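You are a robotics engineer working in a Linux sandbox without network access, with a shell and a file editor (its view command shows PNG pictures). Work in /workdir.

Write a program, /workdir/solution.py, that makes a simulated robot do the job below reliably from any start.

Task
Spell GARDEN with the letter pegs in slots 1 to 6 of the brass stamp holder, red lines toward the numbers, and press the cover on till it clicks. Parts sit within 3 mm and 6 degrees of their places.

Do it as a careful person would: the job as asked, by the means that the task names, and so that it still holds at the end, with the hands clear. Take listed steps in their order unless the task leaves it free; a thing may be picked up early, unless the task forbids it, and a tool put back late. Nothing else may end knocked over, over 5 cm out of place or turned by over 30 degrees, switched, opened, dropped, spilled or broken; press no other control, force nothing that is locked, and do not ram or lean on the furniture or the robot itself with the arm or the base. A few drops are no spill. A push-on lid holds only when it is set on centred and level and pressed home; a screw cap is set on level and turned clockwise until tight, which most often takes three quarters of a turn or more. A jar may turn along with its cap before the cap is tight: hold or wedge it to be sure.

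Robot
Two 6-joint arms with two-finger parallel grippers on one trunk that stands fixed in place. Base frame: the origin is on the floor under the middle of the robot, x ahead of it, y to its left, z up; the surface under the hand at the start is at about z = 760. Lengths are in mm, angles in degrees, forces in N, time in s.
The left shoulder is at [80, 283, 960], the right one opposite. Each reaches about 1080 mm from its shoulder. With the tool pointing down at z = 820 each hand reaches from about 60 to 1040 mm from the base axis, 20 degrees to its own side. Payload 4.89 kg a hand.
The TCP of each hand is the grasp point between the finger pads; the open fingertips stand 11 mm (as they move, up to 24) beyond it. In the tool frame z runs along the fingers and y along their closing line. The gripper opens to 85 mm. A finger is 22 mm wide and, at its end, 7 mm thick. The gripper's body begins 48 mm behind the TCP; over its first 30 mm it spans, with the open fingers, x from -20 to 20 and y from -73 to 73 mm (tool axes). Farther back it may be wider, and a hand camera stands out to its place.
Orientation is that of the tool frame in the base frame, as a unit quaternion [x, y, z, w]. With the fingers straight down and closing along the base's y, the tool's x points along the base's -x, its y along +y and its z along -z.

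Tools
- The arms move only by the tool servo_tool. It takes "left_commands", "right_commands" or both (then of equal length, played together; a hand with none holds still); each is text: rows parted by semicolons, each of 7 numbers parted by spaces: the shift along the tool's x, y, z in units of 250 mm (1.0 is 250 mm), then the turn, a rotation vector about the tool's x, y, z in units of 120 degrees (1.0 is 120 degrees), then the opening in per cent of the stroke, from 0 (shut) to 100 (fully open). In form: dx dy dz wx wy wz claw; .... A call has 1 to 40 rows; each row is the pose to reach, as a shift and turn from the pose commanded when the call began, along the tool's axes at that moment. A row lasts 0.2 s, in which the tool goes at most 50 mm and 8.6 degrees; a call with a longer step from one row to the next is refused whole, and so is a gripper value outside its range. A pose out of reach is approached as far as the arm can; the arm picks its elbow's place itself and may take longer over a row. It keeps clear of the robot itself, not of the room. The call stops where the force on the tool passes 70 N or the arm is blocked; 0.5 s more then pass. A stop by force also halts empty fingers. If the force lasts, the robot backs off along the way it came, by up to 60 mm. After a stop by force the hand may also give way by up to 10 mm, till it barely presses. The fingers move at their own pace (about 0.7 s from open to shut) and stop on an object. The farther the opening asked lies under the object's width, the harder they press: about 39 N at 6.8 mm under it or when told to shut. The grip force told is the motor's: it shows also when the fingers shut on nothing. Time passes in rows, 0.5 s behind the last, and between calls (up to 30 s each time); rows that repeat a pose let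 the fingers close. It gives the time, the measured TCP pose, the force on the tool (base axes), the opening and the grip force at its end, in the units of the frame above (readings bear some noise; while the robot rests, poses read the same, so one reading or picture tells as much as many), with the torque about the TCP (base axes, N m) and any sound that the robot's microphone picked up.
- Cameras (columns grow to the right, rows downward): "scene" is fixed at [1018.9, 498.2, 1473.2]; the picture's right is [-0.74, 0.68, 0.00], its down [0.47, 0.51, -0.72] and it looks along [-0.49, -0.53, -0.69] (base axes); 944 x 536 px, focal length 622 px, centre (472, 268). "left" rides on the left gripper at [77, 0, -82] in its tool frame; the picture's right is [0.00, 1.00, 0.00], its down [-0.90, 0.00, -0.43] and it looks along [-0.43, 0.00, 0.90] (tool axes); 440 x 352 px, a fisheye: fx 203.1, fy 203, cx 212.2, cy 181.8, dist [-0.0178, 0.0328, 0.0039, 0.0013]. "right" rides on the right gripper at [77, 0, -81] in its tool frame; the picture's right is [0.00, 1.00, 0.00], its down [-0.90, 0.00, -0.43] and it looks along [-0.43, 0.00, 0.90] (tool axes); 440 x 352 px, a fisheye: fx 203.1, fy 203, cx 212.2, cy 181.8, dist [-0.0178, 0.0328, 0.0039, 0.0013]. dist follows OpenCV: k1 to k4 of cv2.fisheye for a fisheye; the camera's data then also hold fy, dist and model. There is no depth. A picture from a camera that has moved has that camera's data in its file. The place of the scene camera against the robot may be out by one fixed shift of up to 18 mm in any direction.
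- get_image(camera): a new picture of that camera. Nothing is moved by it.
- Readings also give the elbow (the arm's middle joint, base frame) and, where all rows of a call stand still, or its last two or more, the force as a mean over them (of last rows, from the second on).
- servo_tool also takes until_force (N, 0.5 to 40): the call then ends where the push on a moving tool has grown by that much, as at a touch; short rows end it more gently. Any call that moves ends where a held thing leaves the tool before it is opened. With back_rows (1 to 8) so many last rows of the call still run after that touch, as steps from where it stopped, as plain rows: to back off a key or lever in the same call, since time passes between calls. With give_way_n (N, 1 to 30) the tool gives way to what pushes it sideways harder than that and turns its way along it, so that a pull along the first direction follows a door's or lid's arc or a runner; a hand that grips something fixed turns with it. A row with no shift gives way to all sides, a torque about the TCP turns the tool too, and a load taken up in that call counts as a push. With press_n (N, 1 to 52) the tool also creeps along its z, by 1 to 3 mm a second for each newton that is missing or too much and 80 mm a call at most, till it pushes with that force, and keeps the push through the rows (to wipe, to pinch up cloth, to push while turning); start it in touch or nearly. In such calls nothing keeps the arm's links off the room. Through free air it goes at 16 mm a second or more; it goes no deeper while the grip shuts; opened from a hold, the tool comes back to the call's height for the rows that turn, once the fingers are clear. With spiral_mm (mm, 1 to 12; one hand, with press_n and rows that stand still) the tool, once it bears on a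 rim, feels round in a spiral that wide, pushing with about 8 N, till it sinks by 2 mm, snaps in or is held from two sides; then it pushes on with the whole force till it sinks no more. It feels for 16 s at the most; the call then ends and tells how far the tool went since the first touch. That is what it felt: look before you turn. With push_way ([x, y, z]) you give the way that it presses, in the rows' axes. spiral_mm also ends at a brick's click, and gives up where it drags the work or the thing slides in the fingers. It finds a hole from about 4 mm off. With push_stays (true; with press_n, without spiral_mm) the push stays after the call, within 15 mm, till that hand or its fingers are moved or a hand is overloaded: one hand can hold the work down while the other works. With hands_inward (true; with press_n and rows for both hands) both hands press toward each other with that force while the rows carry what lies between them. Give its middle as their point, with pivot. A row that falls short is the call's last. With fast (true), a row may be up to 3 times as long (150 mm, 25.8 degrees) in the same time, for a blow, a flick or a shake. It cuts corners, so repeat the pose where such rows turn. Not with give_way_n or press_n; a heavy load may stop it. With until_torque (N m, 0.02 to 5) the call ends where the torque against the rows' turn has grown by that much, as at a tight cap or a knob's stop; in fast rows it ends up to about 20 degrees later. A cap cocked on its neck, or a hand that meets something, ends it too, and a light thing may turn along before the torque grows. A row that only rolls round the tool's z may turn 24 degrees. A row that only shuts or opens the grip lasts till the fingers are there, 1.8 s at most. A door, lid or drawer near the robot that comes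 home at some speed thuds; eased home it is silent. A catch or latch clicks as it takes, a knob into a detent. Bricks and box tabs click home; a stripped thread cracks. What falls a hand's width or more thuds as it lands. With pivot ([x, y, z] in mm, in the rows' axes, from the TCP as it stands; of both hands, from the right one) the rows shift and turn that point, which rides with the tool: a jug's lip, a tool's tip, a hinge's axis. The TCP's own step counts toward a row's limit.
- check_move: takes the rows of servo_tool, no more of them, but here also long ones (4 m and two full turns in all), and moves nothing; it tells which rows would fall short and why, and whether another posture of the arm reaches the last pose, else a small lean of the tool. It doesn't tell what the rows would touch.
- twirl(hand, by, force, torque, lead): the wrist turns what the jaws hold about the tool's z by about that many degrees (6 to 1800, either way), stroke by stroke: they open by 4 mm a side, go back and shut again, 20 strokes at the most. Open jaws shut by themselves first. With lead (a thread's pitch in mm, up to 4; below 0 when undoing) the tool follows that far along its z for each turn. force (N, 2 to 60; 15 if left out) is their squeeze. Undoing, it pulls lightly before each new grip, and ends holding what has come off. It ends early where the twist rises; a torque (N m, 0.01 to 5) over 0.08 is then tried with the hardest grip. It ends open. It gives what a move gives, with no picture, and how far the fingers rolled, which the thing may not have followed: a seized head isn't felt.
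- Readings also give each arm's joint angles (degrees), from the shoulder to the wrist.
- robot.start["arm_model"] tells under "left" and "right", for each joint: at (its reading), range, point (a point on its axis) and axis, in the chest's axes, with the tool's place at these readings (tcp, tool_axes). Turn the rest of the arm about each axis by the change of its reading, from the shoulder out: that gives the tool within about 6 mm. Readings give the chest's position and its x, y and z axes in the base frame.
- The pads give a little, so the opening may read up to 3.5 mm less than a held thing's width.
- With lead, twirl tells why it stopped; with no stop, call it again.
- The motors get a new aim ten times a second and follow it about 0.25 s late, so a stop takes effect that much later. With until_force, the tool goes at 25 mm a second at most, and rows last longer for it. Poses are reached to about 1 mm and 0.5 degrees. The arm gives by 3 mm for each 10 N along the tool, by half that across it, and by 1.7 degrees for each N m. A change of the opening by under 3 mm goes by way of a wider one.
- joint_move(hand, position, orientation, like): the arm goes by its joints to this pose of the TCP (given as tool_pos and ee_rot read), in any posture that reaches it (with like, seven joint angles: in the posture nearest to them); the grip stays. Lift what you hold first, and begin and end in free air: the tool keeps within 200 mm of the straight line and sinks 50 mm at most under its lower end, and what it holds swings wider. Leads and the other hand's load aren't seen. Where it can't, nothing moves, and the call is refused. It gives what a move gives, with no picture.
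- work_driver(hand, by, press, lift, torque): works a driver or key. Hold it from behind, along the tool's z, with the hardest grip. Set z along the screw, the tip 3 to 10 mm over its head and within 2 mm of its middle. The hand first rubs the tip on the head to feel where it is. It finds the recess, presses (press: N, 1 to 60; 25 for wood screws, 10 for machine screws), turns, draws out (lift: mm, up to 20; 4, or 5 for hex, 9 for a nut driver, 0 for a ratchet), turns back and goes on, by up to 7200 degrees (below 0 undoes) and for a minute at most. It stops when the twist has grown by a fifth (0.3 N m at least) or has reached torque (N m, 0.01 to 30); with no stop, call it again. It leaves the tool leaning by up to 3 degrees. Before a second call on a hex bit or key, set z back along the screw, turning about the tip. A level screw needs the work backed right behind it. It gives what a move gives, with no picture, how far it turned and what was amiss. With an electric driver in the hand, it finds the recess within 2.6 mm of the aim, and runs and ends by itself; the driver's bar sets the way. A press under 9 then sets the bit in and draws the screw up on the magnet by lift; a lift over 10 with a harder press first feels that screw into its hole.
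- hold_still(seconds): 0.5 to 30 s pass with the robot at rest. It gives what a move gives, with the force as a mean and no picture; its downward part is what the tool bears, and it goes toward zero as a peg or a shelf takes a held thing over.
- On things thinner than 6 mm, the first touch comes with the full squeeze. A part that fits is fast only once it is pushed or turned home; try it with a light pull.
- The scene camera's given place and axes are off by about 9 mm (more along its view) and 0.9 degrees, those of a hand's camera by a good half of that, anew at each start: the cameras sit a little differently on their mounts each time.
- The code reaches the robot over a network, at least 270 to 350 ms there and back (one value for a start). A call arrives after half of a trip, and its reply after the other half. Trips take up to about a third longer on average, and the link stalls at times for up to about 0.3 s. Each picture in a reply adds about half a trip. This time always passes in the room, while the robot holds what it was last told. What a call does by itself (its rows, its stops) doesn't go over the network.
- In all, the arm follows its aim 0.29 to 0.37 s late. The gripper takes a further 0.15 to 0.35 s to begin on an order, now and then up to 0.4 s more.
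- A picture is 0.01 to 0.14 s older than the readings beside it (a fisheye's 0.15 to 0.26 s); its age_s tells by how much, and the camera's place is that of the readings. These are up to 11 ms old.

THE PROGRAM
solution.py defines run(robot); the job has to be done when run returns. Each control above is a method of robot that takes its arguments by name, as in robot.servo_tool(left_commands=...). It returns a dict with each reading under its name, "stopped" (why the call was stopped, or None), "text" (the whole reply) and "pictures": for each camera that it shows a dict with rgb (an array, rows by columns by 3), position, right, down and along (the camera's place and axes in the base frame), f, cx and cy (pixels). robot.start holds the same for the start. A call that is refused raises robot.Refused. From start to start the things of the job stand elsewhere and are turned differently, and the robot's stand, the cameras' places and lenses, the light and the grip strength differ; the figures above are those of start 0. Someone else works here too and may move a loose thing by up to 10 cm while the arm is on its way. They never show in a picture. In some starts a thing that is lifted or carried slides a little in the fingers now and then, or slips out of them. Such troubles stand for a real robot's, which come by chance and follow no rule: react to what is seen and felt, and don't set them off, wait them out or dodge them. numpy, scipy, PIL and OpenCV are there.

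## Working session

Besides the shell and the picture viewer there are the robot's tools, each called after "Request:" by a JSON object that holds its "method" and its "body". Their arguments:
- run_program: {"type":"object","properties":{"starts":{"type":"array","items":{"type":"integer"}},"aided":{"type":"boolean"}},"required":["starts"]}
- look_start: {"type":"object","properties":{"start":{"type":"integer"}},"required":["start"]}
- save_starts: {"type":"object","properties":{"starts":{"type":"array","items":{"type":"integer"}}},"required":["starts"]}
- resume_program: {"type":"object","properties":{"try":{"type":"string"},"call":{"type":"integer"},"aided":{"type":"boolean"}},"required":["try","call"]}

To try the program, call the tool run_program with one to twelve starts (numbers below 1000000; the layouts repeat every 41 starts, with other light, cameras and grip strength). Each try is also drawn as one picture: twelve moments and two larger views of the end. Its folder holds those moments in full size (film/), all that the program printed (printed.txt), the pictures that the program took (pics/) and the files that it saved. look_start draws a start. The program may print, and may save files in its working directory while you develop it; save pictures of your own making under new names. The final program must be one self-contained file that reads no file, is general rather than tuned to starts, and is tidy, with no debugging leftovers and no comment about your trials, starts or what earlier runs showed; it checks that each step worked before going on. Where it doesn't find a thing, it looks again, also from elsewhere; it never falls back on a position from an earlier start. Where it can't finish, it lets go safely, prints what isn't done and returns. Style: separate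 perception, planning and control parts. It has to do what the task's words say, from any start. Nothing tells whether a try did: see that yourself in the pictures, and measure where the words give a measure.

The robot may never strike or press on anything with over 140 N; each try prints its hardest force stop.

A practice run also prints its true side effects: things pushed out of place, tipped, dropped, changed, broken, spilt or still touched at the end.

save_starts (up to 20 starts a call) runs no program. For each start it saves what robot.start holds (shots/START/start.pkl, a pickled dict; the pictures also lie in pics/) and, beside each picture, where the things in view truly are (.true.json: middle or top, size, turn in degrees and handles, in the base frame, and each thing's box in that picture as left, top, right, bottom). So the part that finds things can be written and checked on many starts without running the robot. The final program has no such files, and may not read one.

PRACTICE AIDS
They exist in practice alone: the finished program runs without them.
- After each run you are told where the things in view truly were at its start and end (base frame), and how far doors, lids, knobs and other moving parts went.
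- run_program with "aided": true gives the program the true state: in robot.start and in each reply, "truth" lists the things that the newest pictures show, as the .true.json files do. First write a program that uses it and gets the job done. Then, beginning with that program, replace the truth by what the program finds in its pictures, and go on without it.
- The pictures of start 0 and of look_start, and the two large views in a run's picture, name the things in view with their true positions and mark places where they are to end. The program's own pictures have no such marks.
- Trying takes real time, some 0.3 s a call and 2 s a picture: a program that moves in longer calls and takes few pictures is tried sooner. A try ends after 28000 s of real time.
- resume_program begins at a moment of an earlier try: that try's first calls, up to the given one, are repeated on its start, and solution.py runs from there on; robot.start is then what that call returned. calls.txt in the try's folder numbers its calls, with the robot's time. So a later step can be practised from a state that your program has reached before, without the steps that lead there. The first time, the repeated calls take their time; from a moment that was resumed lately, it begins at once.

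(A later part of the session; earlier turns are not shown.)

```bash
cd /workdir && cat parts/h_job.py
```

```text
class Arms:
    """Both arms. One works at a time, while the other waits at its own side."""

    def __init__(self, robot, scene):
        self.scene = scene
        self.by_side = {side: Arm(robot, side) for side in ("left", "right")}
        self.parked = set()

    def __iter__(self):
        return iter(self.by_side.values())

    def __getitem__(self, side):
        return self.by_side[side]

    def nearest(self, point):
        """The arm that holds something, else the one nearer to the point."""
        return min(self, key=lambda arm: (not arm.grip, norm(point - arm.kinematics.base)))

    def park(self, arm):
        if arm not in self.parked:
            base = arm.kinematics.base
            place = [base[0] + 440, base[1] + 110 * np.sign(base[1]), self.scene.table + 220]
            arm.travel(Pose(place, DOWN), self.scene.table + TRAVEL_HEIGHT)
            self.parked.add(arm)

    def go(self, arm, goal, opening=FULL_OPENING):
        for other in self:
            if other is not arm:
                self.park(other)
        self.parked.discard(arm)
        if not arm.grip:
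            arm.opening = opening
        arm.travel(goal, self.scene.table + TRAVEL_HEIGHT)


# ======================================================================================
# Looking about
# ======================================================================================

# A sight is the camera's distance from what it aims at, and the tool's yaw and tilt.
OVERVIEW = (255, 0, 0)
SEARCH_SIGHTS = [OVERVIEW, (205, 0, 0), (220, 0, 20), (220, 0, -20)]
STATIONS = {"left": [(805, 60), (615, 60), (615, 250), (805, 250), (805, 440), (615, 440)],
            "right": [(805, -130), (615, -130), (615, -340), (805, -340)]}
OTHER_STATIONS = {"left": [(700, -20), (560, 150), (850, 150), (700, 350), (560, 540), (780, 560)],
                  "right": [(560, -40), (850, -40), (700, -240), (560, -460), (800, -460)]}
CALIBRATION_VIEWS = [((215, 0, 0), 0), ((215, 0, 0), 130), ((215, 0, 0), -130), ((160, 0, 25), 0), ((190, 0, -20), 0),
                     ((150, -80, 0), 0), ((150, 80, 0), 0)]  # a sight, and how far left of the holder it aims


def in_working_area(point):
    return 420 < point[0] < 930 and abs(point[1]) < 660


class Lookout:
    """Takes the hands' cameras about and keeps the scene up to date."""

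    def __init__(self, arms, scene, planner):
        self.arms, self.scene, self.planner = arms, scene, planner
        self.search_sights = itertools.cycle(SEARCH_SIGHTS)

    def look(self, arm, target, sights):
        """Views of a point from those sights that the arm can take."""
        views = []
        for sight in sights:
            tool = self.planner.viewpoint(arm.side, arm.camera.mount, target, *sight)
            if tool:
                tool = tool.at_height(max(tool.p[2], self.scene.table + TRAVEL_HEIGHT)) if arm.grip else tool
                self.arms.go(arm, tool)
                views.append(arm.photograph())
        return views

    def overviews(self, arm, places, sight=OVERVIEW):
        """Views from above of one place after the other, each taken when it is asked for."""
        for x, y in places:
            yield from self.look(arm, np.array([x, y, self.scene.table]), [sight])

    def find_holder(self, arm):
        """Search for the holder; where it shows only far off, look again from right above it."""
        scene = self.scene
        x, y = scene.holder.p[:2] if scene.holder else (670, 40)
        around = [(x, y), (x + 20, y + 110), (x + 20, y - 110), (x - 90, y), (x + 110, y)]
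        for view in self.overviews(arm, around + STATIONS[arm.side] + OTHER_STATIONS[arm.side]):
            holder = find_holder(view, scene.table, scene.filled)
            if holder and view.grain(holder.p) > 1.3:
                closer = next(self.overviews(arm, [holder.p[:2]]), None)
                holder = closer and find_holder(closer, scene.table, scene.filled)
            if holder:
                scene.holder = holder
                return
        raise Trouble("the holder is not to be seen")

    def follow_holder(self, arm, view, screens=NOTHING):
        """Refit the holder to a view; if it has been moved, find it again and give False."""
        holder = track_holder(view, self.scene.holder, self.scene.filled, screens)
        if holder:
            self.scene.holder = holder
        else:
            self.find_holder(arm)
        return holder is not None

    def calibrate(self, arm):
        """Measure how the camera sits on the hand, from views all round the empty holder."""
        scene = self.scene
        for attempt in range(4):
            if attempt or not scene.holder:
                self.find_holder(arm)
            views = []
            for (distance, yaw, tilt), aside in CALIBRATION_VIEWS:
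                sight = distance + 10 * attempt, yaw + 12 * attempt, tilt
                views += self.look(arm, scene.holder.p + [0, aside, 0], [sight])
            bodies = [spot_holder(view, scene.table)[0] for view in views]
            middle = np.median([body.p for body in bodies], 0)
            pairs = [(view, body) for view, body in zip(views, bodies) if norm(body.p - middle) < 30]
            if len(pairs) >= 6 - attempt // 2:
                holder, share = calibrate(arm.camera, *zip(*pairs), scene.table)
                if share > 0.75 - 0.05 * attempt:
                    scene.holder, scene.table = holder, holder.p[2] - HOLDER_HEIGHT
                    return
                arm.camera.mount = arm.camera.given_mount
        raise Trouble(f"the {arm.side} camera could not be calibrated")

    def first_survey(self):
        views = []
        for arm in self.arms:
            self.calibrate(arm)
            views += self.overviews(arm, STATIONS[arm.side])
        self.note_all(views)
        self.scene.spare_homes = {peg.letter: peg.pose for peg in self.scene.pegs
                                  if peg.letter and peg.letter not in WORD and peg.upright}

    def survey(self, stations):
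        """Look over the whole working area again, each time from another sight."""
        sight = next(self.search_sights)
        self.note_all([view for arm in self.arms for view in self.overviews(arm, stations[arm.side], sight)])

    def note_all(self, views):
        self.scene.cover = find_cover(views, self.scene.table, self.scene.cover) or self.scene.cover
        self.scene.spots = even_spots(views, self.scene.table)
        self.note_pegs(views, in_working_area)

    def note_pegs(self, views, wanted):
        """Enter the pegs that the views show, and drop those that they speak against."""
        found = find_pegs(views, self.scene.table, wanted, self.scene.holder, self.scene.filled)
        standing, kept = {peg.letter for peg in found if peg.upright} - {None}, []
        for old in self.scene.pegs:
            twin = next((peg for peg in found if norm(peg.middle - old.middle) < 18), None)
            seen = best_views(views, old.middle, 2)
            if twin:
                twin.examined = old.examined and twin.upright and twin.letter == old.letter
                twin.letter = twin.letter or old.letter
            elif not (old.letter in standing or wanted(old.middle) and seen and evidence_for(seen, old.pose) < 0.3):
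                kept.append(old)
        self.scene.set_pegs(kept + found)

    def search_around(self, point):
        """Look over the neighbourhood of a point afresh."""
        scene, arm, (x, y) = self.scene, self.arms.nearest(point), point[:2]
        views = list(self.overviews(arm, [(x - 10, y - 60), (x + 110, y), (x - 10, y + 60)]))
        closest_first = sorted(views, key=lambda view: view.grain(scene.holder.p))
        holder = next(filter(None, (find_holder(view, scene.table, scene.filled) for view in closest_first)), None)
        if holder and not is_at(holder, scene.holder, 5, 2):
            self.find_holder(arm)
        scene.cover = scene.cover or find_cover(views, scene.table)
        self.note_pegs(views, lambda place: in_working_area(place) and norm((place - point)[:2]) < 170)

    def examine(self, peg):
        """Look at a peg closely, from the side of its letter if it lies."""
        face, middle = peg.pose.R[:, 2], peg.middle
        yaw = heading(-face) if abs(face[2]) < 0.9 else 0.0
        arm = self.arms.nearest(middle)
        views = self.look(arm, middle, [(165, yaw - 35, -15), (150, yaw, 25), (165, yaw + 35, -15)])
        if len(views) < 2:
            views += self.look(arm, middle, [(160, -60, 0), (160, 60, 0)])
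        self.note_pegs(views, lambda place: norm((place - middle)[:2]) < 75)
        for other in self.scene.pegs:
            other.examined |= norm(other.middle - middle) < 25

    def candidate(self, letter):
        """The peg with this letter, else a fallen one whose letter is hidden; examined if it isn't upright."""
        scene = self.scene
        for stations in (None, OTHER_STATIONS, STATIONS):
            if stations:
                self.survey(stations)
            for _ in range(12):
                peg = scene.peg(letter)
                if peg and (peg.upright or peg.examined):
                    return peg
                doubtful = [other for other in scene.pegs if not other.examined and (stations or not other.letter)]
                peg = peg or min(doubtful, key=lambda other: other.likeness, default=None)
                if not peg:
                    break
                self.examine(peg)
            hidden = [peg for peg in scene.pegs if not peg.letter and not peg.upright]
            if hidden:
                return max(hidden, key=lambda peg: peg.evidence)
        raise Trouble(f"the peg {letter} is not to be seen")

    def examine_cover(self):
        """Look at the cover closely from several sides, searching for it if it isn't where it was."""
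        scene = self.scene
        for attempt, stations in enumerate((None, None, OTHER_STATIONS, STATIONS, None)):
            if stations:
                self.survey(stations)
            if scene.cover:
                place, yaw = scene.cover.p, wrap(2 * scene.cover.yaw + 180) / 2 + 20 * attempt
                sights = [(165, yaw - 50, 0), (185, yaw, -20), (170, yaw, 30), (165, yaw + 50, 0)]
                views = self.look(self.arms.nearest(place), place, sights)
                scene.cover = find_cover(views, scene.table, scene.cover, 0.55 - 0.03 * attempt)
                if scene.cover:
                    return
                self.search_around(place)
        raise Trouble("the cover is not to be seen")


# ======================================================================================
# The job
# ======================================================================================

SHANK_LENGTH = PEG_LENGTH - HEAD_LENGTH
PIN_HEIGHT = 15.0


class Job:
    """Sets the six pegs and then the cover, checking each step and taking it up again if it failed."""

    def __init__(self, robot):
        self.scene = Scene()
        self.arms = Arms(robot, self.scene)
        self.planner = Planner(self.scene, {arm.side: arm.kinematics for arm in self.arms})
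        self.lookout = Lookout(self.arms, self.scene, self.planner)
        self.covered, self.letter_in_hand = False, None
        self.doubted, self.missed, self.patience = [], [], 20

    def do(self):
        if not self.persist(self.lookout.first_survey, tries=2):
            return
        for _ in range(3):
            for slot in range(len(WORD)):
                if slot not in self.scene.filled:
                    self.persist(self.set_letter, slot)
            if self.persist(self.proofread) and len(self.scene.filled) == len(WORD):
                self.covered = self.persist(self.set_cover)
                break
        for letter in self.scene.spare_homes:
            self.persist(self.restore, letter)

    def persist(self, step, *arguments, tries=5):
        """Run a step until it works, tidying up after each failure; False if it never does."""
        for _ in range(min(tries, self.patience)):
            try:
                self.tidy_up()
                step(*arguments)
                return True
            except (Trouble, ValueError, IndexError) as trouble:
                print(f"{step.__name__}: {trouble}")
                self.patience -= 1
                if getattr(trouble, "place", None) is not None:
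                    self.doubted.append(trouble.place)
        return False

    def tidy_up(self):
        """Put down whatever a hand still holds, and look where things may have changed."""
        for arm in self.arms:
            if arm.grip:
                self.put_down(arm, self.planner.refuges(arm.side, arm.grip, arm.pose))
        while self.doubted:
            self.lookout.search_around(self.doubted.pop())

    def finish(self):
        self.doubted, self.patience = [], 4
        for arm in self.arms:
            self.persist(self.arms.park, arm, tries=2)
        undone = [f"{letter} is not in slot {slot + 1}" for slot, letter in enumerate(WORD)
                  if slot not in self.scene.filled]
        undone += [] if self.covered else ["the cover is not on"]
        print("Not done: " + "; ".join(undone) if undone else f"{WORD} is set and the cover has clicked on.")

    # ---- Taking and putting down

    def take(self, arm, tool, grip):
        """Go in along the fingers to this pose and close on the thing there."""
        entry = arm.aim
        above = tool @ Pose([0, 0, (tool.inv() @ entry).p[2] + 4])
        arm.feel([(above, 4.0), (tool @ Pose([0, 0, -4]), 4.0), (tool, 2.0)], force=4)
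        opening = arm.opening
        if norm(arm.pose.p - tool.p) > 5:
            problem = "a finger met something"
        elif not arm.close_on(grip, tool):
            problem = "the fingers closed on nothing"
        else:
            return
        self.planner.failed.append(tool)
        self.release(arm, opening)
        raise Trouble(problem, tool.p)

    def release(self, arm, opening):
        """Open the fingers and draw them back until they are clear."""
        arm.open(opening)
        arm.play(line(arm.aim, self.planner.approach(arm.aim, opening), 10.0))

    def put_down(self, arm, places):
        """Lower what the hand holds onto the first of these places that is free; no place is tried twice."""
        grip = arm.grip
        for place in itertools.islice(places, 4):
            tool = place @ grip.tool
            self.arms.go(arm, tool.shifted(SAFE_HEIGHT * UP))
            landed = arm.feel([(tool.shifted((BOARD_HEIGHT + 3) * UP), 5.0), (tool.shifted(-8 * UP), 1.5)], force=3)
            self.scene.spots = [spot for spot in self.scene.spots if norm((spot - place.p)[:2]) > 35]
            if landed and arm.pose.p[2] < tool.p[2] + BOARD_HEIGHT + 6:
                rest = arm.pose @ grip.tool.inv()
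                self.release(arm, grip.width + 10)
                if grip.solid is COVER:
                    self.scene.cover = rest
                else:
                    self.scene.pegs.append(Peg(rest, self.letter_in_hand))
                return
        raise Trouble("there is no free place to put something down")

    def above(self, arm, place, height):
        """The tool's pose that holds its load this high above a place in the holder's frame."""
        return (self.scene.holder @ place).shifted(height * UP) @ arm.grip.tool

    def measure_load(self, arm):
        """Measure how the load sits in the fingers; gives the view, and the load as it stands in it."""
        view, grip = arm.photograph(), arm.grip
        pose = arm.pose @ grip.tool.inv()
        pose = find_held_cover(view, pose) if grip.solid is COVER else find_held_peg(view, pose, self.letter_in_hand)
        if not pose:
            raise Trouble(f"what the {arm.side} hand holds sits badly in the fingers")
        grip.tool = pose.inv() @ arm.pose
        return view, grip.solid.at(pose).grown(1.0)

    def sight(self, arm):
        """Measure the load and the holder in one picture; False if the holder had been moved."""
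        return self.lookout.follow_holder(arm, *self.measure_load(arm))

    def fit_in(self, arm, place, depth, slack):
        """Lower the arm's load to within slack of a place in the holder's frame; slot or pins guide its last depth.

        A load that jams is set level again, drawn out, and tried anew a little turned.
        """
        def lower(force, *legs):
            return arm.feel([(self.above(arm, aim, height), step) for height, step in legs], force)

        def left_to_go():
            return arm.pose.p[2] - self.above(arm, place, 0).p[2]

        for turn in (0.0, 0.8, -0.8, 0.0):
            aim = place @ Pose(R=rot_z(turn))
            self.arms.go(arm, self.above(arm, aim, SAFE_HEIGHT - HOLDER_HEIGHT + depth))
            if not self.sight(arm) or lower(4, (depth + 26, 4.0), (depth + 5, 4.0)) or not self.sight(arm):
                continue
            lower(4, (depth + 3, 1.0))
            lower(8, (depth + 1, 1.5), (depth - 5, 1.5), (-4, 3.0))
            if abs(left_to_go() - depth) < 6:
                arm.search(force=10, width=4)
            if left_to_go() < slack:
                return
            self.measure_load(arm)
            lower(12, (max(left_to_go(), 0) + 1, 1.0), (depth + 5, 1.5))
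        raise Trouble("the way into the holder is not free", self.scene.holder.p)

    # ---- The pegs

    def fetch(self, letter, grips, goal):
        """Get a peg into a hand that can bring it to goal(), regripping as needed; None if it is there already."""
        for _ in range(10):
            peg = self.lookout.candidate(letter)
            if peg.letter == letter and is_at(peg.pose, goal()):
                return None
            pickup = peg.upright and self.planner.delivery(peg.pose, grips, goal(), self.scene.solids(peg))
            if pickup:
                return self.pick_peg(peg, pickup)
            plan = self.planner.regrip(peg, grips, goal())
            if not plan:
                raise Trouble("a peg lies where no hand can take it", peg.middle)
            self.put_down(self.pick_peg(peg, plan[0]), plan[1])
        raise Trouble(f"the peg {letter} does not come to stand")

    def set_letter(self, slot):
        scene = self.scene
        arm = self.fetch(WORD[slot], setting_grips(slot, scene.filled), lambda: scene.seat(slot))
        if arm:
            self.insert(arm, slot)
        else:
            scene.pegs.remove(scene.peg(WORD[slot]))
        scene.filled = tuple(sorted(scene.filled + (slot,)))

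    def restore(self, letter):
        """Stand a spare peg back in its place if something that fell has upset it."""
        home, peg = self.scene.spare_homes[letter], self.scene.peg(letter)
        upset = not peg or not is_at(peg.pose, home, 35, 20)
        if upset and any(norm((place - home.p)[:2]) < 170 for arm in self.arms for place in arm.losses):
            arm = self.fetch(letter, PLAIN_GRIPS, lambda: home)
            if arm:
                self.put_down(arm, [home.at_height(self.scene.table + PEG_LENGTH)])

    def pick_peg(self, peg, pickup):
        """Take a last look at a peg and grip it; gives the arm that holds it.

        Where that look misses the peg but a search then finds it in the same place, the search is believed.
        """
        arm, scene = self.arms[pickup.side], self.scene
        self.arms.go(arm, self.planner.approach(peg.pose @ pickup.grip.tool, pickup.opening), pickup.opening)
        seen = confirm_peg(arm.photograph(), peg, scene.table, scene.solids(peg))
        if not seen and all(norm(peg.middle - place) > 5 for place in self.missed):
            self.missed.append(peg.middle)
            raise Trouble("the peg is not where it was", peg.middle)
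        seen = seen or peg
        scene.pegs[scene.pegs.index(peg)] = seen
        if seen.letter != peg.letter or seen.pose.apart(peg.pose)[1] > 25:
            raise Trouble("the peg is not as it was read")
        self.take(arm, seen.pose @ pickup.grip.tool, pickup.grip)
        scene.pegs.remove(seen)
        self.letter_in_hand = seen.letter
        return arm

    def insert(self, arm, slot):
        place = seat(slot).shifted([0.6 * free_side(slot, self.scene.filled), 0, 0])
        self.fit_in(arm, place, SHANK_LENGTH, SHANK_LENGTH - 6)
        self.release(arm, arm.grip.width + 8)
        self.check_seated(arm, slot)

    def check_seated(self, arm, slot):
        scene, view = self.scene, arm.photograph()
        scene.holder = track_holder(view, scene.holder, scene.filled + (slot,)) or scene.holder
        peg = refine_peg([view], scene.seat(slot))
        if peg.letter != WORD[slot] or not is_at(peg.pose, scene.seat(slot)):
            raise Trouble("the peg is not down in its slot", scene.holder.p)

    def proofread(self):
        """Read the word in the holder; a slot that doesn't show its letter counts as empty again."""
        scene = self.scene
        arm = self.arms.nearest(scene.cover.p if scene.cover else scene.holder.p)
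        yaw = wrap(2 * scene.holder.yaw + 180) / 2
        views = self.lookout.look(arm, scene.holder.p, [(160, yaw, 15)])
        if not views or not self.lookout.follow_holder(arm, views[0]):
            raise Trouble("the holder is not where it was")
        likeness = letters_seated(views, scene.holder, scene.filled)
        scene.filled = tuple(slot for slot in scene.filled if not 0 < likeness[slot] < 0.7)

    # ---- The cover

    def set_cover(self):
        for _ in range(5):
            self.lookout.examine_cover()
            plan = self.planner.cover_delivery(self.scene.cover)
            if plan:
                self.press_on(self.pick_cover(plan[0]), plan[1])
                return
            plan = self.planner.cover_relay()
            if not plan:
                raise Trouble("the cover lies where no hand can take it")
            self.put_down(self.pick_cover(plan[0]), plan[1])
        raise Trouble("the cover does not come to stand")

    def pick_cover(self, pickup):
        arm, scene = self.arms[pickup.side], self.scene
        opening = pickup.opening + 4
        self.arms.go(arm, self.planner.approach(scene.cover @ pickup.grip.tool, opening), opening)
        cover, plate, knob = fit_cover([arm.photograph()], scene.cover, [1, 1, 0.5, 0, 0.5, 1], (3, 2, 2))
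        if max(plate, knob) < 0.4:
            raise Trouble("the cover is not as it was seen")
        self.take(arm, cover @ pickup.grip.tool, pickup.grip)
        scene.cover = None
        return arm

    def press_on(self, arm, place):
        """Set the cover on its pins and press, harder each time, until it clicks or else holds against a light pull."""
        arm.sounds.clear()
        self.fit_in(arm, place, PIN_HEIGHT, 5.0)
        for force in (12, 25, 40):
            arm.feel([(self.above(arm, place, -force / 3 - 5), 1.5)], force)
            if any("snap" in sound or "click" in sound for sound in arm.sounds):
                break
        else:
            arm.play(line(arm.aim, self.above(arm, place, 0), 3.0))
            if not arm.feel([(self.above(arm, place, PIN_HEIGHT + 5), 1.5)], force=5):
                raise Trouble("the cover does not click", self.scene.holder.p)
        self.release(arm, arm.grip.width + 16)


def run(robot):
    job = Job(robot)
    try:
        job.do()
    finally:
        job.finish()
```

```bash
cd /workdir && cat parts/g_control.py && cat runs/036_start1026/calls.txt | tail -30
```

```text
# ======================================================================================
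# Control
# ======================================================================================

class Trouble(Exception):
    """A step did not come out as planned; place is where things may lie otherwise than known."""

    def __init__(self, message, place=None):
        super().__init__(message)
        self.place = place


class Arm:
    """One arm. aim is the pose last commanded, to which the rows of the next call refer."""

    def __init__(self, robot, side):
        self.robot, self.side, self.reading = robot, side, robot.start
        self.kinematics = Kinematics(robot.start, side)
        self.camera = Camera(robot.start["pictures"][side], self.pose)
        self.aim, self.opening, self.grip = self.pose, FULL_OPENING, None
        self.sounds, self.losses = [], []

    def read(self, name):
        return self.reading[f"{self.side}_{name}"]

    @property
    def pose(self):
        return Pose(self.read("tool_pos"), Rotation.from_quat(self.read("ee_rot")).as_matrix())

    def play(self, poses, **options):
        """Run one call through these poses; True if it was stopped."""
        steps = [self.aim.inv() @ pose for pose in poses]
        rows = [np.r_[step.p / 250, turn_of(step.R) / 120, 100 * self.opening / FULL_OPENING] for step in steps]
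        text = "; ".join(" ".join(f"{value:.7f}" for value in row) for row in rows)
        try:
            self.reading = self.robot.servo_tool(**{f"{self.side}_commands": text}, **options)
        except self.robot.Refused as refusal:
            raise Trouble(f"the {self.side} arm refused a move: {refusal}") from refusal
        self.sounds += [text for text in self.reading["text"].splitlines() if text.startswith("heard")]
        stopped = bool(self.reading["stopped"])
        self.aim = self.pose if stopped or norm(self.pose.p - poses[-1].p) > 15 else poses[-1]
        if self.grip and self.read("grip_width") < self.grip.width - 6:
            self.losses.append(self.pose.p)
            self.open(self.grip.width)
            raise Trouble(f"the {self.side} hand lost what it held", self.pose.p)
        return stopped

    def travel(self, goal, height):
        """Go to a pose in free air by way of this height."""
        start = self.aim
        height = 0.0 if is_at(start, goal, 12, 6) else height
        legs = [(start.at_height(max(height, start.p[2])), 14.0), (goal.at_height(max(height, goal.p[2])), 45.0),
                (goal, 25.0)]
        legs = [leg for leg, before in zip(legs, [start, legs[0][0], legs[1][0]]) if max(leg[0].apart(before)) > 0.01]
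        poses = self.kinematics.route(start, np.array(self.read("joint angles"))[self.kinematics.used], legs)
        if poses is None:
            raise Trouble(f"the {self.side} arm has no way to {goal.p.round()}")
        poses.append(goal)
        for first in range(0, len(poses), 21):
            if self.play(poses[first:first + 21]):
                raise Trouble(f"the {self.side} arm was stopped: {self.reading['stopped']}")
        if not is_at(self.pose, goal, 12, 4):
            raise Trouble(f"the {self.side} arm fell short of {goal.p.round()}")
        self.trim(0.4 + 0.4 * ramp(norm(goal.p - start.p), 50, 300))

    def trim(self, share):
        """Rows are relative, so that small errors add up: draw the aim toward the measured pose."""
        self.aim = self.aim.nudged(share * np.r_[self.pose.p - self.aim.p, 0.5 * turn_of(self.pose.R @ self.aim.R.T)])

    def feel(self, legs, force):
        """Go slowly along legs (end, step) until the push grows by force; True at such a touch."""
        poses = [self.aim]
        for end, step in legs:
            poses += line(poses[-1], end, step)
        touched = self.play(poses[1:], until_force=force)
        if touched:
            way = unit(poses[-1].p - poses[-2].p)
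            on_line = poses[-1].shifted(way * ((self.pose.p - poses[-1].p) @ way))
            self.aim = on_line if norm(on_line.p - self.pose.p) < 4 else self.pose
        elif norm(np.array(self.read("contact_force"))) < 2.5:
            self.trim(0.5)
        return touched

    def search(self, force, width):
        """Press along the fingers and feel round in a spiral until what is held sinks in."""
        self.play([self.aim] * 3, press_n=force, spiral_mm=width)
        self.aim = self.pose

    def open(self, opening):
        self.grip, self.opening = None, opening
        self.play([self.aim])

    def close_on(self, grip, tool):
        """Shut the fingers on a thing for this grip, which asks for the given tool pose; False if none is there."""
        self.open(grip.width - 12)
        width = self.read("grip_width")
        if width > grip.width - 6:
            along_pads = (tool.inv() @ self.pose).p * [1, 0, 1]
            self.grip = Grip(grip.solid, grip.tool @ Pose(along_pads), width)
        return self.grip is not None

    def photograph(self):
        picture = self.robot.get_image(camera=self.side)["pictures"][self.side]
        return View(picture["rgb"], self.camera, self.pose, self.read("grip_width"))
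144 337.8 s servo_tool
145 338.2 s get_image
146 343.1 s servo_tool
147 343.6 s get_image
148 347.4 s servo_tool
149 347.8 s get_image
150 351.4 s servo_tool
151 351.8 s get_image
152 356.6 s servo_tool
153 356.9 s get_image
154 369.8 s servo_tool
155 373.8 s servo_tool
156 374.3 s get_image
157 377.6 s servo_tool
158 379.4 s servo_tool
159 383.9 s servo_tool
160 384.3 s get_image
161 387.8 s servo_tool
162 388.1 s get_image
163 389.9 s servo_tool
164 392.7 s servo_tool
165 403.2 s servo_tool
166 405.2 s servo_tool
167 408.1 s servo_tool
168 412.4 s servo_tool
169 413.6 s servo_tool
170 415.8 s servo_tool
171 418.2 s servo_tool
172 419.8 s servo_tool
173 424.3 s servo_tool
```

```bash
cd /workdir && cat parts/d_holder.py && cat mkexp.py tmp/b4.py tmp/b5.py tmp/probe.py; ls runs/036_start1026 runs/036_start1026/pics | tail -30
```

```text
# ======================================================================================
# Perception: the holder, the cameras' mounts, the cover, the bare table
# ======================================================================================

def top_face_edges(x0, x1, y0, y1, z, hole=False):
    """The four sides of a level rectangle, facing out of a face or into a hole."""
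    corners = np.array([(x0, y0, z), (x1, y0, z), (x1, y1, z), (x0, y1, z)], float)
    outward = np.array([(0, -1, 0), (1, 0, 0), (0, 1, 0), (-1, 0, 0)]) * (-1 if hole else 1)
    return [(corners[i], corners[(i + 1) % 4], UP, outward[i]) for i in range(4)]


def brighter_inside(inner, outer):
    return (inner - outer) @ np.float32([0.5, 0.5, 0])


SLOT_HALF, SLOT_LIP = (9.5, 11.4), -1.0
SLOT_PLACES = [seat(slot).p[0] for slot in range(len(WORD))]
HOLDER_BODY = Outline(top_face_edges(-88, 88, -25, 25, 0), 4.0, brighter_inside)


@lru_cache(maxsize=None)
def holder_outline(filled, only_across=False):
    edges = top_face_edges(-88, 88, -28, 22, 0)
    for slot, x in enumerate(SLOT_PLACES):
        if slot not in filled:
            edges += top_face_edges(x - SLOT_HALF[0], x + SLOT_HALF[0], -SLOT_HALF[1], SLOT_HALF[1], SLOT_LIP, True)
    heads = sum((PEG.at(seat(slot))[:1] for slot in filled), NOTHING)
    return Outline(edges[1::2] if only_across else edges, 5.0, brighter_inside, solid=heads.grown(np.array([0, 6, 0])))


def spot_holder(view, table, filled=()):
    """A rough pose of the holder's body in one view, up to a half turn, and how well it suits."""
    points = view.level_patch(table + HOLDER_HEIGHT)
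    rgb, seen = view.colours_at(points)
    brass = ramp(tint(rgb, YELLOWNESS), 0.1, 0.5) * seen
    light = (ramp(rgb[..., 0] / (blurred(rgb[..., 0], 8) + 10), 0.4, 1.2) - 0.75) * seen

    def body(u, v):
        return patch(within(u, v, 88, 25), within(u, v, 98, 35) & ~within(u, v, 90, 27))

    def slots(u, v):
        return patch(within(u, v, 88, 25) & ~within(u, v, 67, 16), within(u, v, 65, 9))

    return best_match(points, (brass, body)) if filled else best_match(points, (brass, body), (light, slots))


def both_ways(body):
    """The two poses of the holder that have this body."""
    return [body @ Pose(R=rot_z(turn)) @ Pose([0, 3, 0]) for turn in (0, 180)]


def fit_outline(outline, views, pose, spread, reaches, screens=NOTHING):
    return fit(pose, spread, reaches, lambda at, reach: [outline.marks(view, at, reach, screens) for view in views])


def calibrate(camera, views, bodies, table):
    """Set a camera's mount from its views of the empty holder and the rough body found in each.

    Gives the holder's pose and the least share of its edge points that agree in a view.
    """
    spread = np.array([5, 5, 6, 0.6, 0.6, 0.6, 20, 20, 1.5, 0, 0, 5])

    def adjust(outline, origin, starts, step):
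        for reach in (3, 3, 2, 2):
            marks = [outline.marks(view, start, reach) for view, start in zip(views, starts)]
            step = settle(lambda s: np.concatenate([m(origin.nudged(s[6:]), camera.given_mount.nudged(s[:6]))
                                                    for m in marks]), spread, step)
            camera.mount, starts = camera.given_mount.nudged(step[:6]), [origin.nudged(step[6:])] * len(views)
        return min(agreement(outline, [view], starts[0]) for view in views), starts[0], step

    level = bodies[0].at_height(table + HOLDER_HEIGHT)
    bodies = [body @ Pose(R=rot_z(180 * (abs(wrap(body.yaw - level.yaw)) > 90))) for body in bodies]
    bodies = [fit_outline(HOLDER_BODY, [view], body, [6, 6, 8, 0, 0, 3], (10, 6, 3, 2))
              for view, body in zip(views, bodies)]
    _, body, step = adjust(HOLDER_BODY, level, bodies, np.zeros(12))
    holder = max(both_ways(body), key=lambda pose: agreement(holder_outline(()), views, pose))
    step = np.r_[step[:6], 0, 0, step[8], 0, 0, 0]
    share, holder, _ = adjust(holder_outline(()), holder.at_height(level.p[2]), [holder] * len(views), step)
    return holder, share


def bluer_inside(inner, outer):
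    """The clear plate lets a part of what lies behind it through and adds a pale blue of its own."""
    own = inner - 0.35 * outer
    veiled = ramp(tint(own, BLUENESS), -0.1, -0.02) * ramp(own[..., 1] / (inner[..., 1] + 10), 0.2, 0.4)
    return veiled * norm(inner - outer) * ramp(tint(inner, BLUENESS) - tint(outer, BLUENESS), -0.005, 0.03)


def browner_inside(inner, outer):
    return norm(inner - outer) * ramp(tint(inner, REDNESS) - tint(outer, REDNESS), -0.01, 0.02)


PLATE_OUTLINE = Outline(box_edges(COVER[:1]), 4.0, bluer_inside, rim_only=True, solid=COVER[1:2].grown(1.0))


def knob_outline(view, cover):
    """The rim of the knob's head as the view sees it."""
    sight = unit(cover.inv()(view.eye.p) - KNOB)
    side, edges = unit(np.cross(sight, [1, 0.01, 0])), []
    for way in (rot(sight * angle) @ side for angle in range(0, 360, 15)):
        if way[2] > -0.6:
            point = max((np.r_[radius * unit(way[:2]), height] for radius, height in KNOB_RINGS), key=way.dot)
            edges.append((point - np.cross(sight, way), point + np.cross(sight, way), sight, way))
    return Outline(edges, 4.0, browner_inside, solid=COVER[:1])


def fit_cover(views, pose, spread, reaches=(6, 4, 2, 2)):
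    """The cover's pose fitted to the views, and the shares of the plate's and the knob's edge points that agree."""
    def measure(at, reach):
        return [outline.marks(view, at, reach) for view in views for outline in (PLATE_OUTLINE, knob_outline(view, at))]

    pose = fit(pose, spread, reaches, measure)
    knob = np.concatenate([knob_outline(view, pose).marks(view, pose, 2.0).hits(pose) for view in views])
    return pose, agreement(PLATE_OUTLINE, views, pose), knob.sum() / max(len(knob), 12)


def refine_cover(views, pose):
    """Fit a cover that may lie rolled about its length, and rate the fit; on its feet it has no roll."""
    pose, plate, knob = fit_cover(views, pose, [4, 4, 4, 12, 3, 2], (6, 6, 4, 2, 2))
    roll = heading(pose.R[2, [2, 1]])
    if abs(roll) < 9:
        pose, plate, knob = fit_cover(views, pose @ Pose(R=rot([-roll, 0, 0])), [3, 3, 3, 0, 3, 2])
    return pose, np.sqrt(plate * knob)


def find_held_cover(view, expected):
    """The pose of the held cover, which may have turned on its knob; None if the view doesn't show it."""
    starts = (expected @ Pose(R=rot_z(turn)) for turn in (0, -3, 3, -6, 6, -10, 10))
    pose, plate, _ = max((fit_cover([view], start, [1, 1.5, 1, 0, 1.5, 3], (3, 2, 2)) for start in starts),
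                         key=lambda fitted: fitted[1] + fitted[2] / 4)
    return pose if plate > 0.45 else None


def spot_cover(view, table, roll):
    """A rough pose of the cover in one view, on its feet or rolled onto a side, and how well it suits."""
    attitude = Pose(R=rot([roll, 0, 0]))
    _, knob_aside, knob_above = attitude(KNOB)
    points = view.level_patch(table + BOARD_HEIGHT / 2 - COVER.at(attitude).corners[..., 2].min())
    rgb, seen = view.colours_at(points)
    blue = (ramp(tint(rgb, BLUENESS), 0.0, 0.1) + ramp(tint(rgb, BLUENESS), -0.15, 0.0) - 1) * seen
    rgb, seen = view.colours_at(points + knob_above * UP)
    brown = ramp(tint(rgb, REDNESS), 0.01, 0.07) * ramp(tint(rgb, WARMTH), 0.08, 0.2) * seen

    def plate(u, v):
        inside = within(u, v, 85, 4 if roll else 15) & (np.abs(u) > 18)
        return patch(inside, within(u, v, 97, 27) & ~within(u, v, 90, 20))

    def knob(u, v):
        away = np.hypot(u, v - knob_aside)
        return patch(away < 11, np.abs(away - 21) < 4)

    pose, score = best_match(points, (blue, plate), (brown, knob))
    return pose @ attitude, score


def cover_guesses(views, table):
    """Rough poses of the cover, from the best matches in the single views."""
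    spotted = [(*spot_cover(view, table, roll), view, roll) for view in views for roll in (0, 90, -90)]
    for pose, score, view, roll in sorted(spotted, key=lambda entry: -entry[1])[:9]:
        for more in (-28, 0, 28) if roll else (0,):
            if score > 0.15:
                yield fit_cover([view], pose @ Pose(R=rot([more, 0, 0])), [8, 8, 3, 0, 0, 3])[0]


def find_cover(views, table, expected=None, least_rating=0.4):
    """The cover's pose, if the views show it so well."""
    starts = itertools.chain([expected] if expected else [], cover_guesses(views, table))
    fits = [refine_cover(best_views(views, start.p, 4) or views, start) for start in starts]
    fits = [(pose, rating) for pose, rating in fits
            if rating > least_rating and -15 < COVER.at(pose).corners[..., 2].min() - table < 40]
    return max(fits, key=lambda fitted: fitted[1])[0] if fits else None


def even_spots(views, table):
    """Places where the table or a board is flat and plain for some way around."""
    disc = np.array([point for point in grid(*[range(-27, 28, 3)] * 2, [0]) if norm(point) < 28])
    spots = []
    for spot in grid(range(540, 741, 20), range(-540, 601, 20), [table]):
        steepness = [np.percentile(norm(sample(view.slopes, view.project(spot + disc))), 98)
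                     for view in best_views(views, spot, 2) if view.shows(spot + disc).all()]
        if min(steepness, default=1.0) < 0.045:
            spots.append(spot)
    return spots
"""mkexp.py RUN VIEW_N body.py : solution.py that restores the job's state at that logged view and runs body(job, arm)"""
import sys,pickle,base64,os,subprocess
import numpy as np
run,n,body=sys.argv[1],int(sys.argv[2]),sys.argv[3]
L=pickle.load(open(f'runs/{run}/log.pkl','rb')); st=dict(L['start'])
st['pictures']={s:{**{k:v for k,v in p.items() if k!='rgb'},'shape':p['rgb'].shape} for s,p in st['pictures'].items() if s!='scene'}; st.pop('truth',None)
v=L['views'][n]; mounts={w['side']:w['mount'] for w in L['views'][:n+1]}
def plain(x):
    if isinstance(x,dict): return {k:plain(y) for k,y in x.items()}
    if isinstance(x,(list,tuple)): return [plain(y) for y in x]
    return x.tolist() if isinstance(x,(np.ndarray,np.generic)) else x
S=plain(dict(start=st,mounts=mounts,side=v['side'],holder=v['holder'],grip=v['grip'],width=v['width'],filled=v['filled']))
subprocess.run(['./build.sh'])
open('solution.py','a').write('''
_S=%r
def _exp(robot):
    now=robot.start; st=_S['start']
    for p in st['pictures'].values(): p['rgb']=np.zeros(p['shape'],np.uint8)
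    robot.start=st; job=Job(robot); sc=job.scene
    r=robot.hold_still(seconds=0.5)
    for a in job.arms:
        a.reading=r; a.aim=a.pose; a.camera.mount=Pose(*_S['mounts'][a.side])
        if a.side!=_S['side']: job.arms.parked.add(a)
    sc.holder=Pose(*_S['holder']); sc.table=sc.holder.p[2]-HOLDER_HEIGHT; sc.filled=tuple(_S['filled']); arm=job.arms[_S['side']]
    if _S['grip']:
        arm.grip=Grip(COVER if _S['grip'][0][2]>20 and len(sc.filled)==6 else PEG,Pose(*_S['grip']),_S['width']); arm.opening=arm.grip.width-12
    body(job,arm)
def truth(arm,what='clear cover'):
    v=arm.photograph(); T=_STATE['truth']
    return v,' '.join(str(T[k].get(q)) for k in (what,'stamp holder') if k in T for q in ('centre','yaw','tilt'))
_run=_exp
'''%S+open(body).read())
def body(job,arm):
    sc=job.scene
    cover=sc.holder.inv()@arm.pose@arm.grip.tool.inv()
    place=Pose(PLATE_HEIGHT*UP,rot_z(180*(abs(cover.yaw)>90)))
    print('before',truth(arm)[1])
    job.measure_load(arm)
    left=arm.pose.p[2]-job.above(arm,place,0).p[2]
    hit=arm.feel([(job.above(arm,place,left+1),1.0),(job.above(arm,place,PIN_HEIGHT+5),1.5)],12)
    print('left',left,'hit',hit,truth(arm)[1])
    job.press_on(arm,place)
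    print('after',arm.sounds,truth(arm)[1])
def body(job,arm):
    lk=job.lookout
    lk.note_all([v for a in job.arms for v in lk.overviews(a,STATIONS[a.side])])
    job.lookout.first_survey=lambda:None
    job.do(); job.finish()
def run(robot):
    s=robot.start
    print([l[:260] for l in s["text"].split("\n") if not l.startswith(("left","chest","right_joint","right_elbow"))])
    r=robot.get_image(camera="right")
    for t in r.get("truth") or []:
        if t["name"] in ("clear cover","stamp holder"): print(t["name"],t["centre"],t["yaw"],t["tilt"],t["foot_top_z"])
149_left.json
149_left.png
151_left.json
151_left.png
157_left.json
157_left.png
161_right.json
161_right.png
165_right.json
165_right.png
167_right.json
167_right.png
173_right.json
173_right.png
176_right.json
176_right.png
178_right.json
178_right.png
181_right.json
181_right.png
183_right.json
183_right.png
185_right.json
185_right.png
189_right.json
189_right.png
193_right.json
193_right.png
195_right.json
195_right.png
```

```bash
cd /workdir && cat parts/b_shapes.py && grep -n "cover" -i parts/f_planning.py
```

```text
# ======================================================================================
# Shapes of the things and of the hand
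# ======================================================================================

NOMINAL_TABLE = 760.0
BOARD_HEIGHT = 8.0

# Peg: origin in the middle of the letter face, x the way of reading, z out of the face.
PEG_LENGTH, HEAD_LENGTH = 37.0, 18.0
HEAD_SIZE = (21.0, 26.0)
PEG = Boxes.spanning((-10.5, 10.5, -13, 13, -HEAD_LENGTH, 0), (-9, 9, -11, 11, -PEG_LENGTH, -HEAD_LENGTH))
PEG_MIDDLE = np.array([0.0, 0.0, -PEG_LENGTH / 2])
RED_LINE = np.array([0.0, -9.5, 0.0])
RED_STRIPE = Boxes.spanning((-7, 7, -10.5, -8.5, -1, 0))
RED_FOOT = np.array([0.0, 0.0, -PEG_LENGTH])
GLYPH_MIDDLE, GLYPH_HEIGHT, GLYPH_STROKE = 1.95, 15.9, 2.6
GLYPHS = {
    "G": [[(2.4, 3.9), (2.2, 5.6), (1.2, 6.7), (-1.3, 6.7), (-2.4, 5.2), (-2.4, -5.2), (-1.5, -6.8), (1.2, -6.8),
           (2.3, -5.3)], [(2.3, -8), (2.3, -0.2), (1.4, -0.2)]],
    "A": [[(-2.8, -8), (-1.1, 8)], [(2.8, -8), (1.1, 8)], [(-2, -4.2), (2, -4.2)]],
    "R": [[(-2.4, -8), (-2.4, 8)], [(-2.4, 6.8), (1.4, 6.8), (2.3, 5.7), (2.3, 2.5), (1.1, 0.8), (-2.4, 0.8)],
          [(1.1, 0.8), (2.2, -1.4), (2.3, -8)]],
    "D": [[(-2.4, -8), (-2.4, 8)], [(-2.4, 6.9), (0.8, 6.9), (2.4, 5.2), (2.4, -5), (0.8, -6.9), (-2.4, -6.9)]],
    "E": [[(-1.8, -8), (-1.8, 8)], [(-1.8, 6.8), (1.8, 6.8)], [(-1.8, 0.3), (1.3, 0.3)], [(-1.8, -6.8), (1.8, -6.8)]],
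    "N": [[(-2.6, -8), (-2.6, 8)], [(-2.3, 8), (2.3, -8)], [(2.6, -8), (2.6, 8)]],
    "S": [[(2.3, 4.6), (2, 5.9), (0.8, 6.8), (-0.9, 6.8), (-2.1, 5.6), (-2.2, 3), (2.2, -2), (2.3, -5.3), (1.2, -6.8),
           (-1, -6.8), (-2.3, -5.5), (-2.3, -3.4)]],
    "T": [[(-2.3, 6.7), (2.3, 6.7)], [(0, 6.7), (0, -8)]],
    "B": [[(-2.5, -8), (-2.5, 8)], [(-2.5, 6.9), (1, 6.9), (2.2, 5.8), (2.1, 2.7), (1.1, 0.9), (-2.5, 0.9)],
          [(1.1, 0.9), (2.5, -1.5), (2.5, -5.3), (0.9, -6.9), (-2.5, -6.9)]],
}

# Holder: origin on the top face in the middle of the slots, x from slot 1 to 6, numbers at -y.
HOLDER_HEIGHT, SLOT_PITCH, SEATED_HEIGHT = 20.0, 22.0, 18.0
HOLDER = Boxes.spanning((-88, 88, -28, 22, -HOLDER_HEIGHT, 0), (-81, -74, -3.5, 3.5, 0, 15), (74, 81, -3.5, 3.5, 0, 15))

# Cover: origin on the top of the plate under the knob, x along the plate.
PLATE_HEIGHT, KNOB_RADIUS, FOOT_RADIUS = 24.0, 12.0, 6.5
KNOB_RINGS = [(11.8, 12.5), (11.8, 22.0), (9.0, 24.8), (0.0, 26.0)]  # radius and height
KNOB, FEET = np.array([0.0, 0.0, 16.5]), grid((-77.5, 77.5), [0], [-19])
COVER = Boxes.spanning((-87, 87, -17, 17, -4, 0), (-12, 12, -12, 12, 0, 26),
                       (-84, -71, -6.5, 6.5, -PLATE_HEIGHT, -4), (71, 84, -6.5, 6.5, -PLATE_HEIGHT, -4))


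def seat(slot):
    """The pose of a seated peg in the holder's frame; slots count from 0."""
    return Pose([(slot - 2.5) * SLOT_PITCH, 0, SEATED_HEIGHT])


def fingertip(opening):
    """How far the fingertips stand beyond the TCP: the fingers swing on links."""
    return np.sqrt(57.5 ** 2 - (opening / 2 - 5.5) ** 2) - 33.0


@lru_cache(maxsize=None)
def hand(opening):
    """The gripper with its camera in the tool frame; the first four boxes are the fingers."""
    tip, pad = fingertip(opening), opening / 2
    fingers = [(-11, 11, pad, pad + 7.5, tip - 40, tip), (-8, 8, pad + 7, pad + 14, tip - 40, tip - 6)]
    links = [(-20, 20, pad, pad + 33, tip - 62, tip - 38)]
    mirrored = [(x0, x1, s * y0, s * y1, z0, z1) for x0, x1, y0, y1, z0, z1 in fingers + links for s in (-1, 1)]
    return Boxes.spanning(*mirrored, (-20, 20, -73, 73, -90, -48), (-38, 38, -45, 45, -230, -78),
                          (-56, -28, -20, 20, -112, -72), (30, 95, -16, 16, -112, -66))
16:        self.table, self.holder, self.cover = NOMINAL_TABLE, None, None
36:        if self.cover and self.cover not in without:
37:            solid += COVER.at(self.cover)
171:def cover_grip(turn, tilt, depth, part=KNOB, radius=KNOB_RADIUS, cost=0.0):
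172:    """A grip on a round part of the cover, with the fingertips depth beyond its middle."""
174:    return Grip(COVER, Pose(part + R[:, 2] * (depth - fingertip(width)), R), width, cost)
193:KNOB_GRIPS = [cover_grip(turn, 0, 9.5) for turn in (90, 270)]
194:TILTED_KNOB_GRIPS = [cover_grip(turn, tilt, 6) for turn in (90, 270) for tilt in (*range(-90, 91, 15), -66, 66)]
195:FOOT_GRIPS = [cover_grip(turn, tilt, 7, foot, FOOT_RADIUS, cost=2.0) for foot in FEET for turn in (90, 270)
307:        """For a peg and for the cover: the grips from which it can be let go upright."""
333:    def cover_delivery(self, cover):
334:        """A pickup with which a cover in this pose can go straight on, and its place on the holder; or None."""
335:        holder, obstacles = self.scene.holder, self.scene.solids(self.scene.cover)
336:        turns = sorted((0, 180), key=lambda turn: abs(wrap(holder.yaw + turn - cover.yaw)))
337:        for place in (Pose(PLATE_HEIGHT * UP, rot_z(turn)) for turn in turns if cover.R[2, 2] > 0.95):
338:            pickup = self.delivery(cover, KNOB_GRIPS, holder @ place, obstacles, -1.0)
343:    def cover_relay(self):
344:        """A relay that stands the cover where it can be put on from, or else lays it where it can be stood up."""
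345:        cover, obstacles = self.scene.cover, self.scene.solids(self.scene.cover)
346:        pickups = self.pickups(cover, TILTED_KNOB_GRIPS + FOOT_GRIPS, obstacles, -1.0)
349:            return pose.R[2, 2] < -0.1 and self.pickups(pose, self.standing_grips[COVER], obstacles, 0.5)
351:        return (self.relay(cover, pickups, 0, obstacles, self.cover_delivery)
352:                or self.relay(cover, pickups, 1, obstacles, lies_handy))
```

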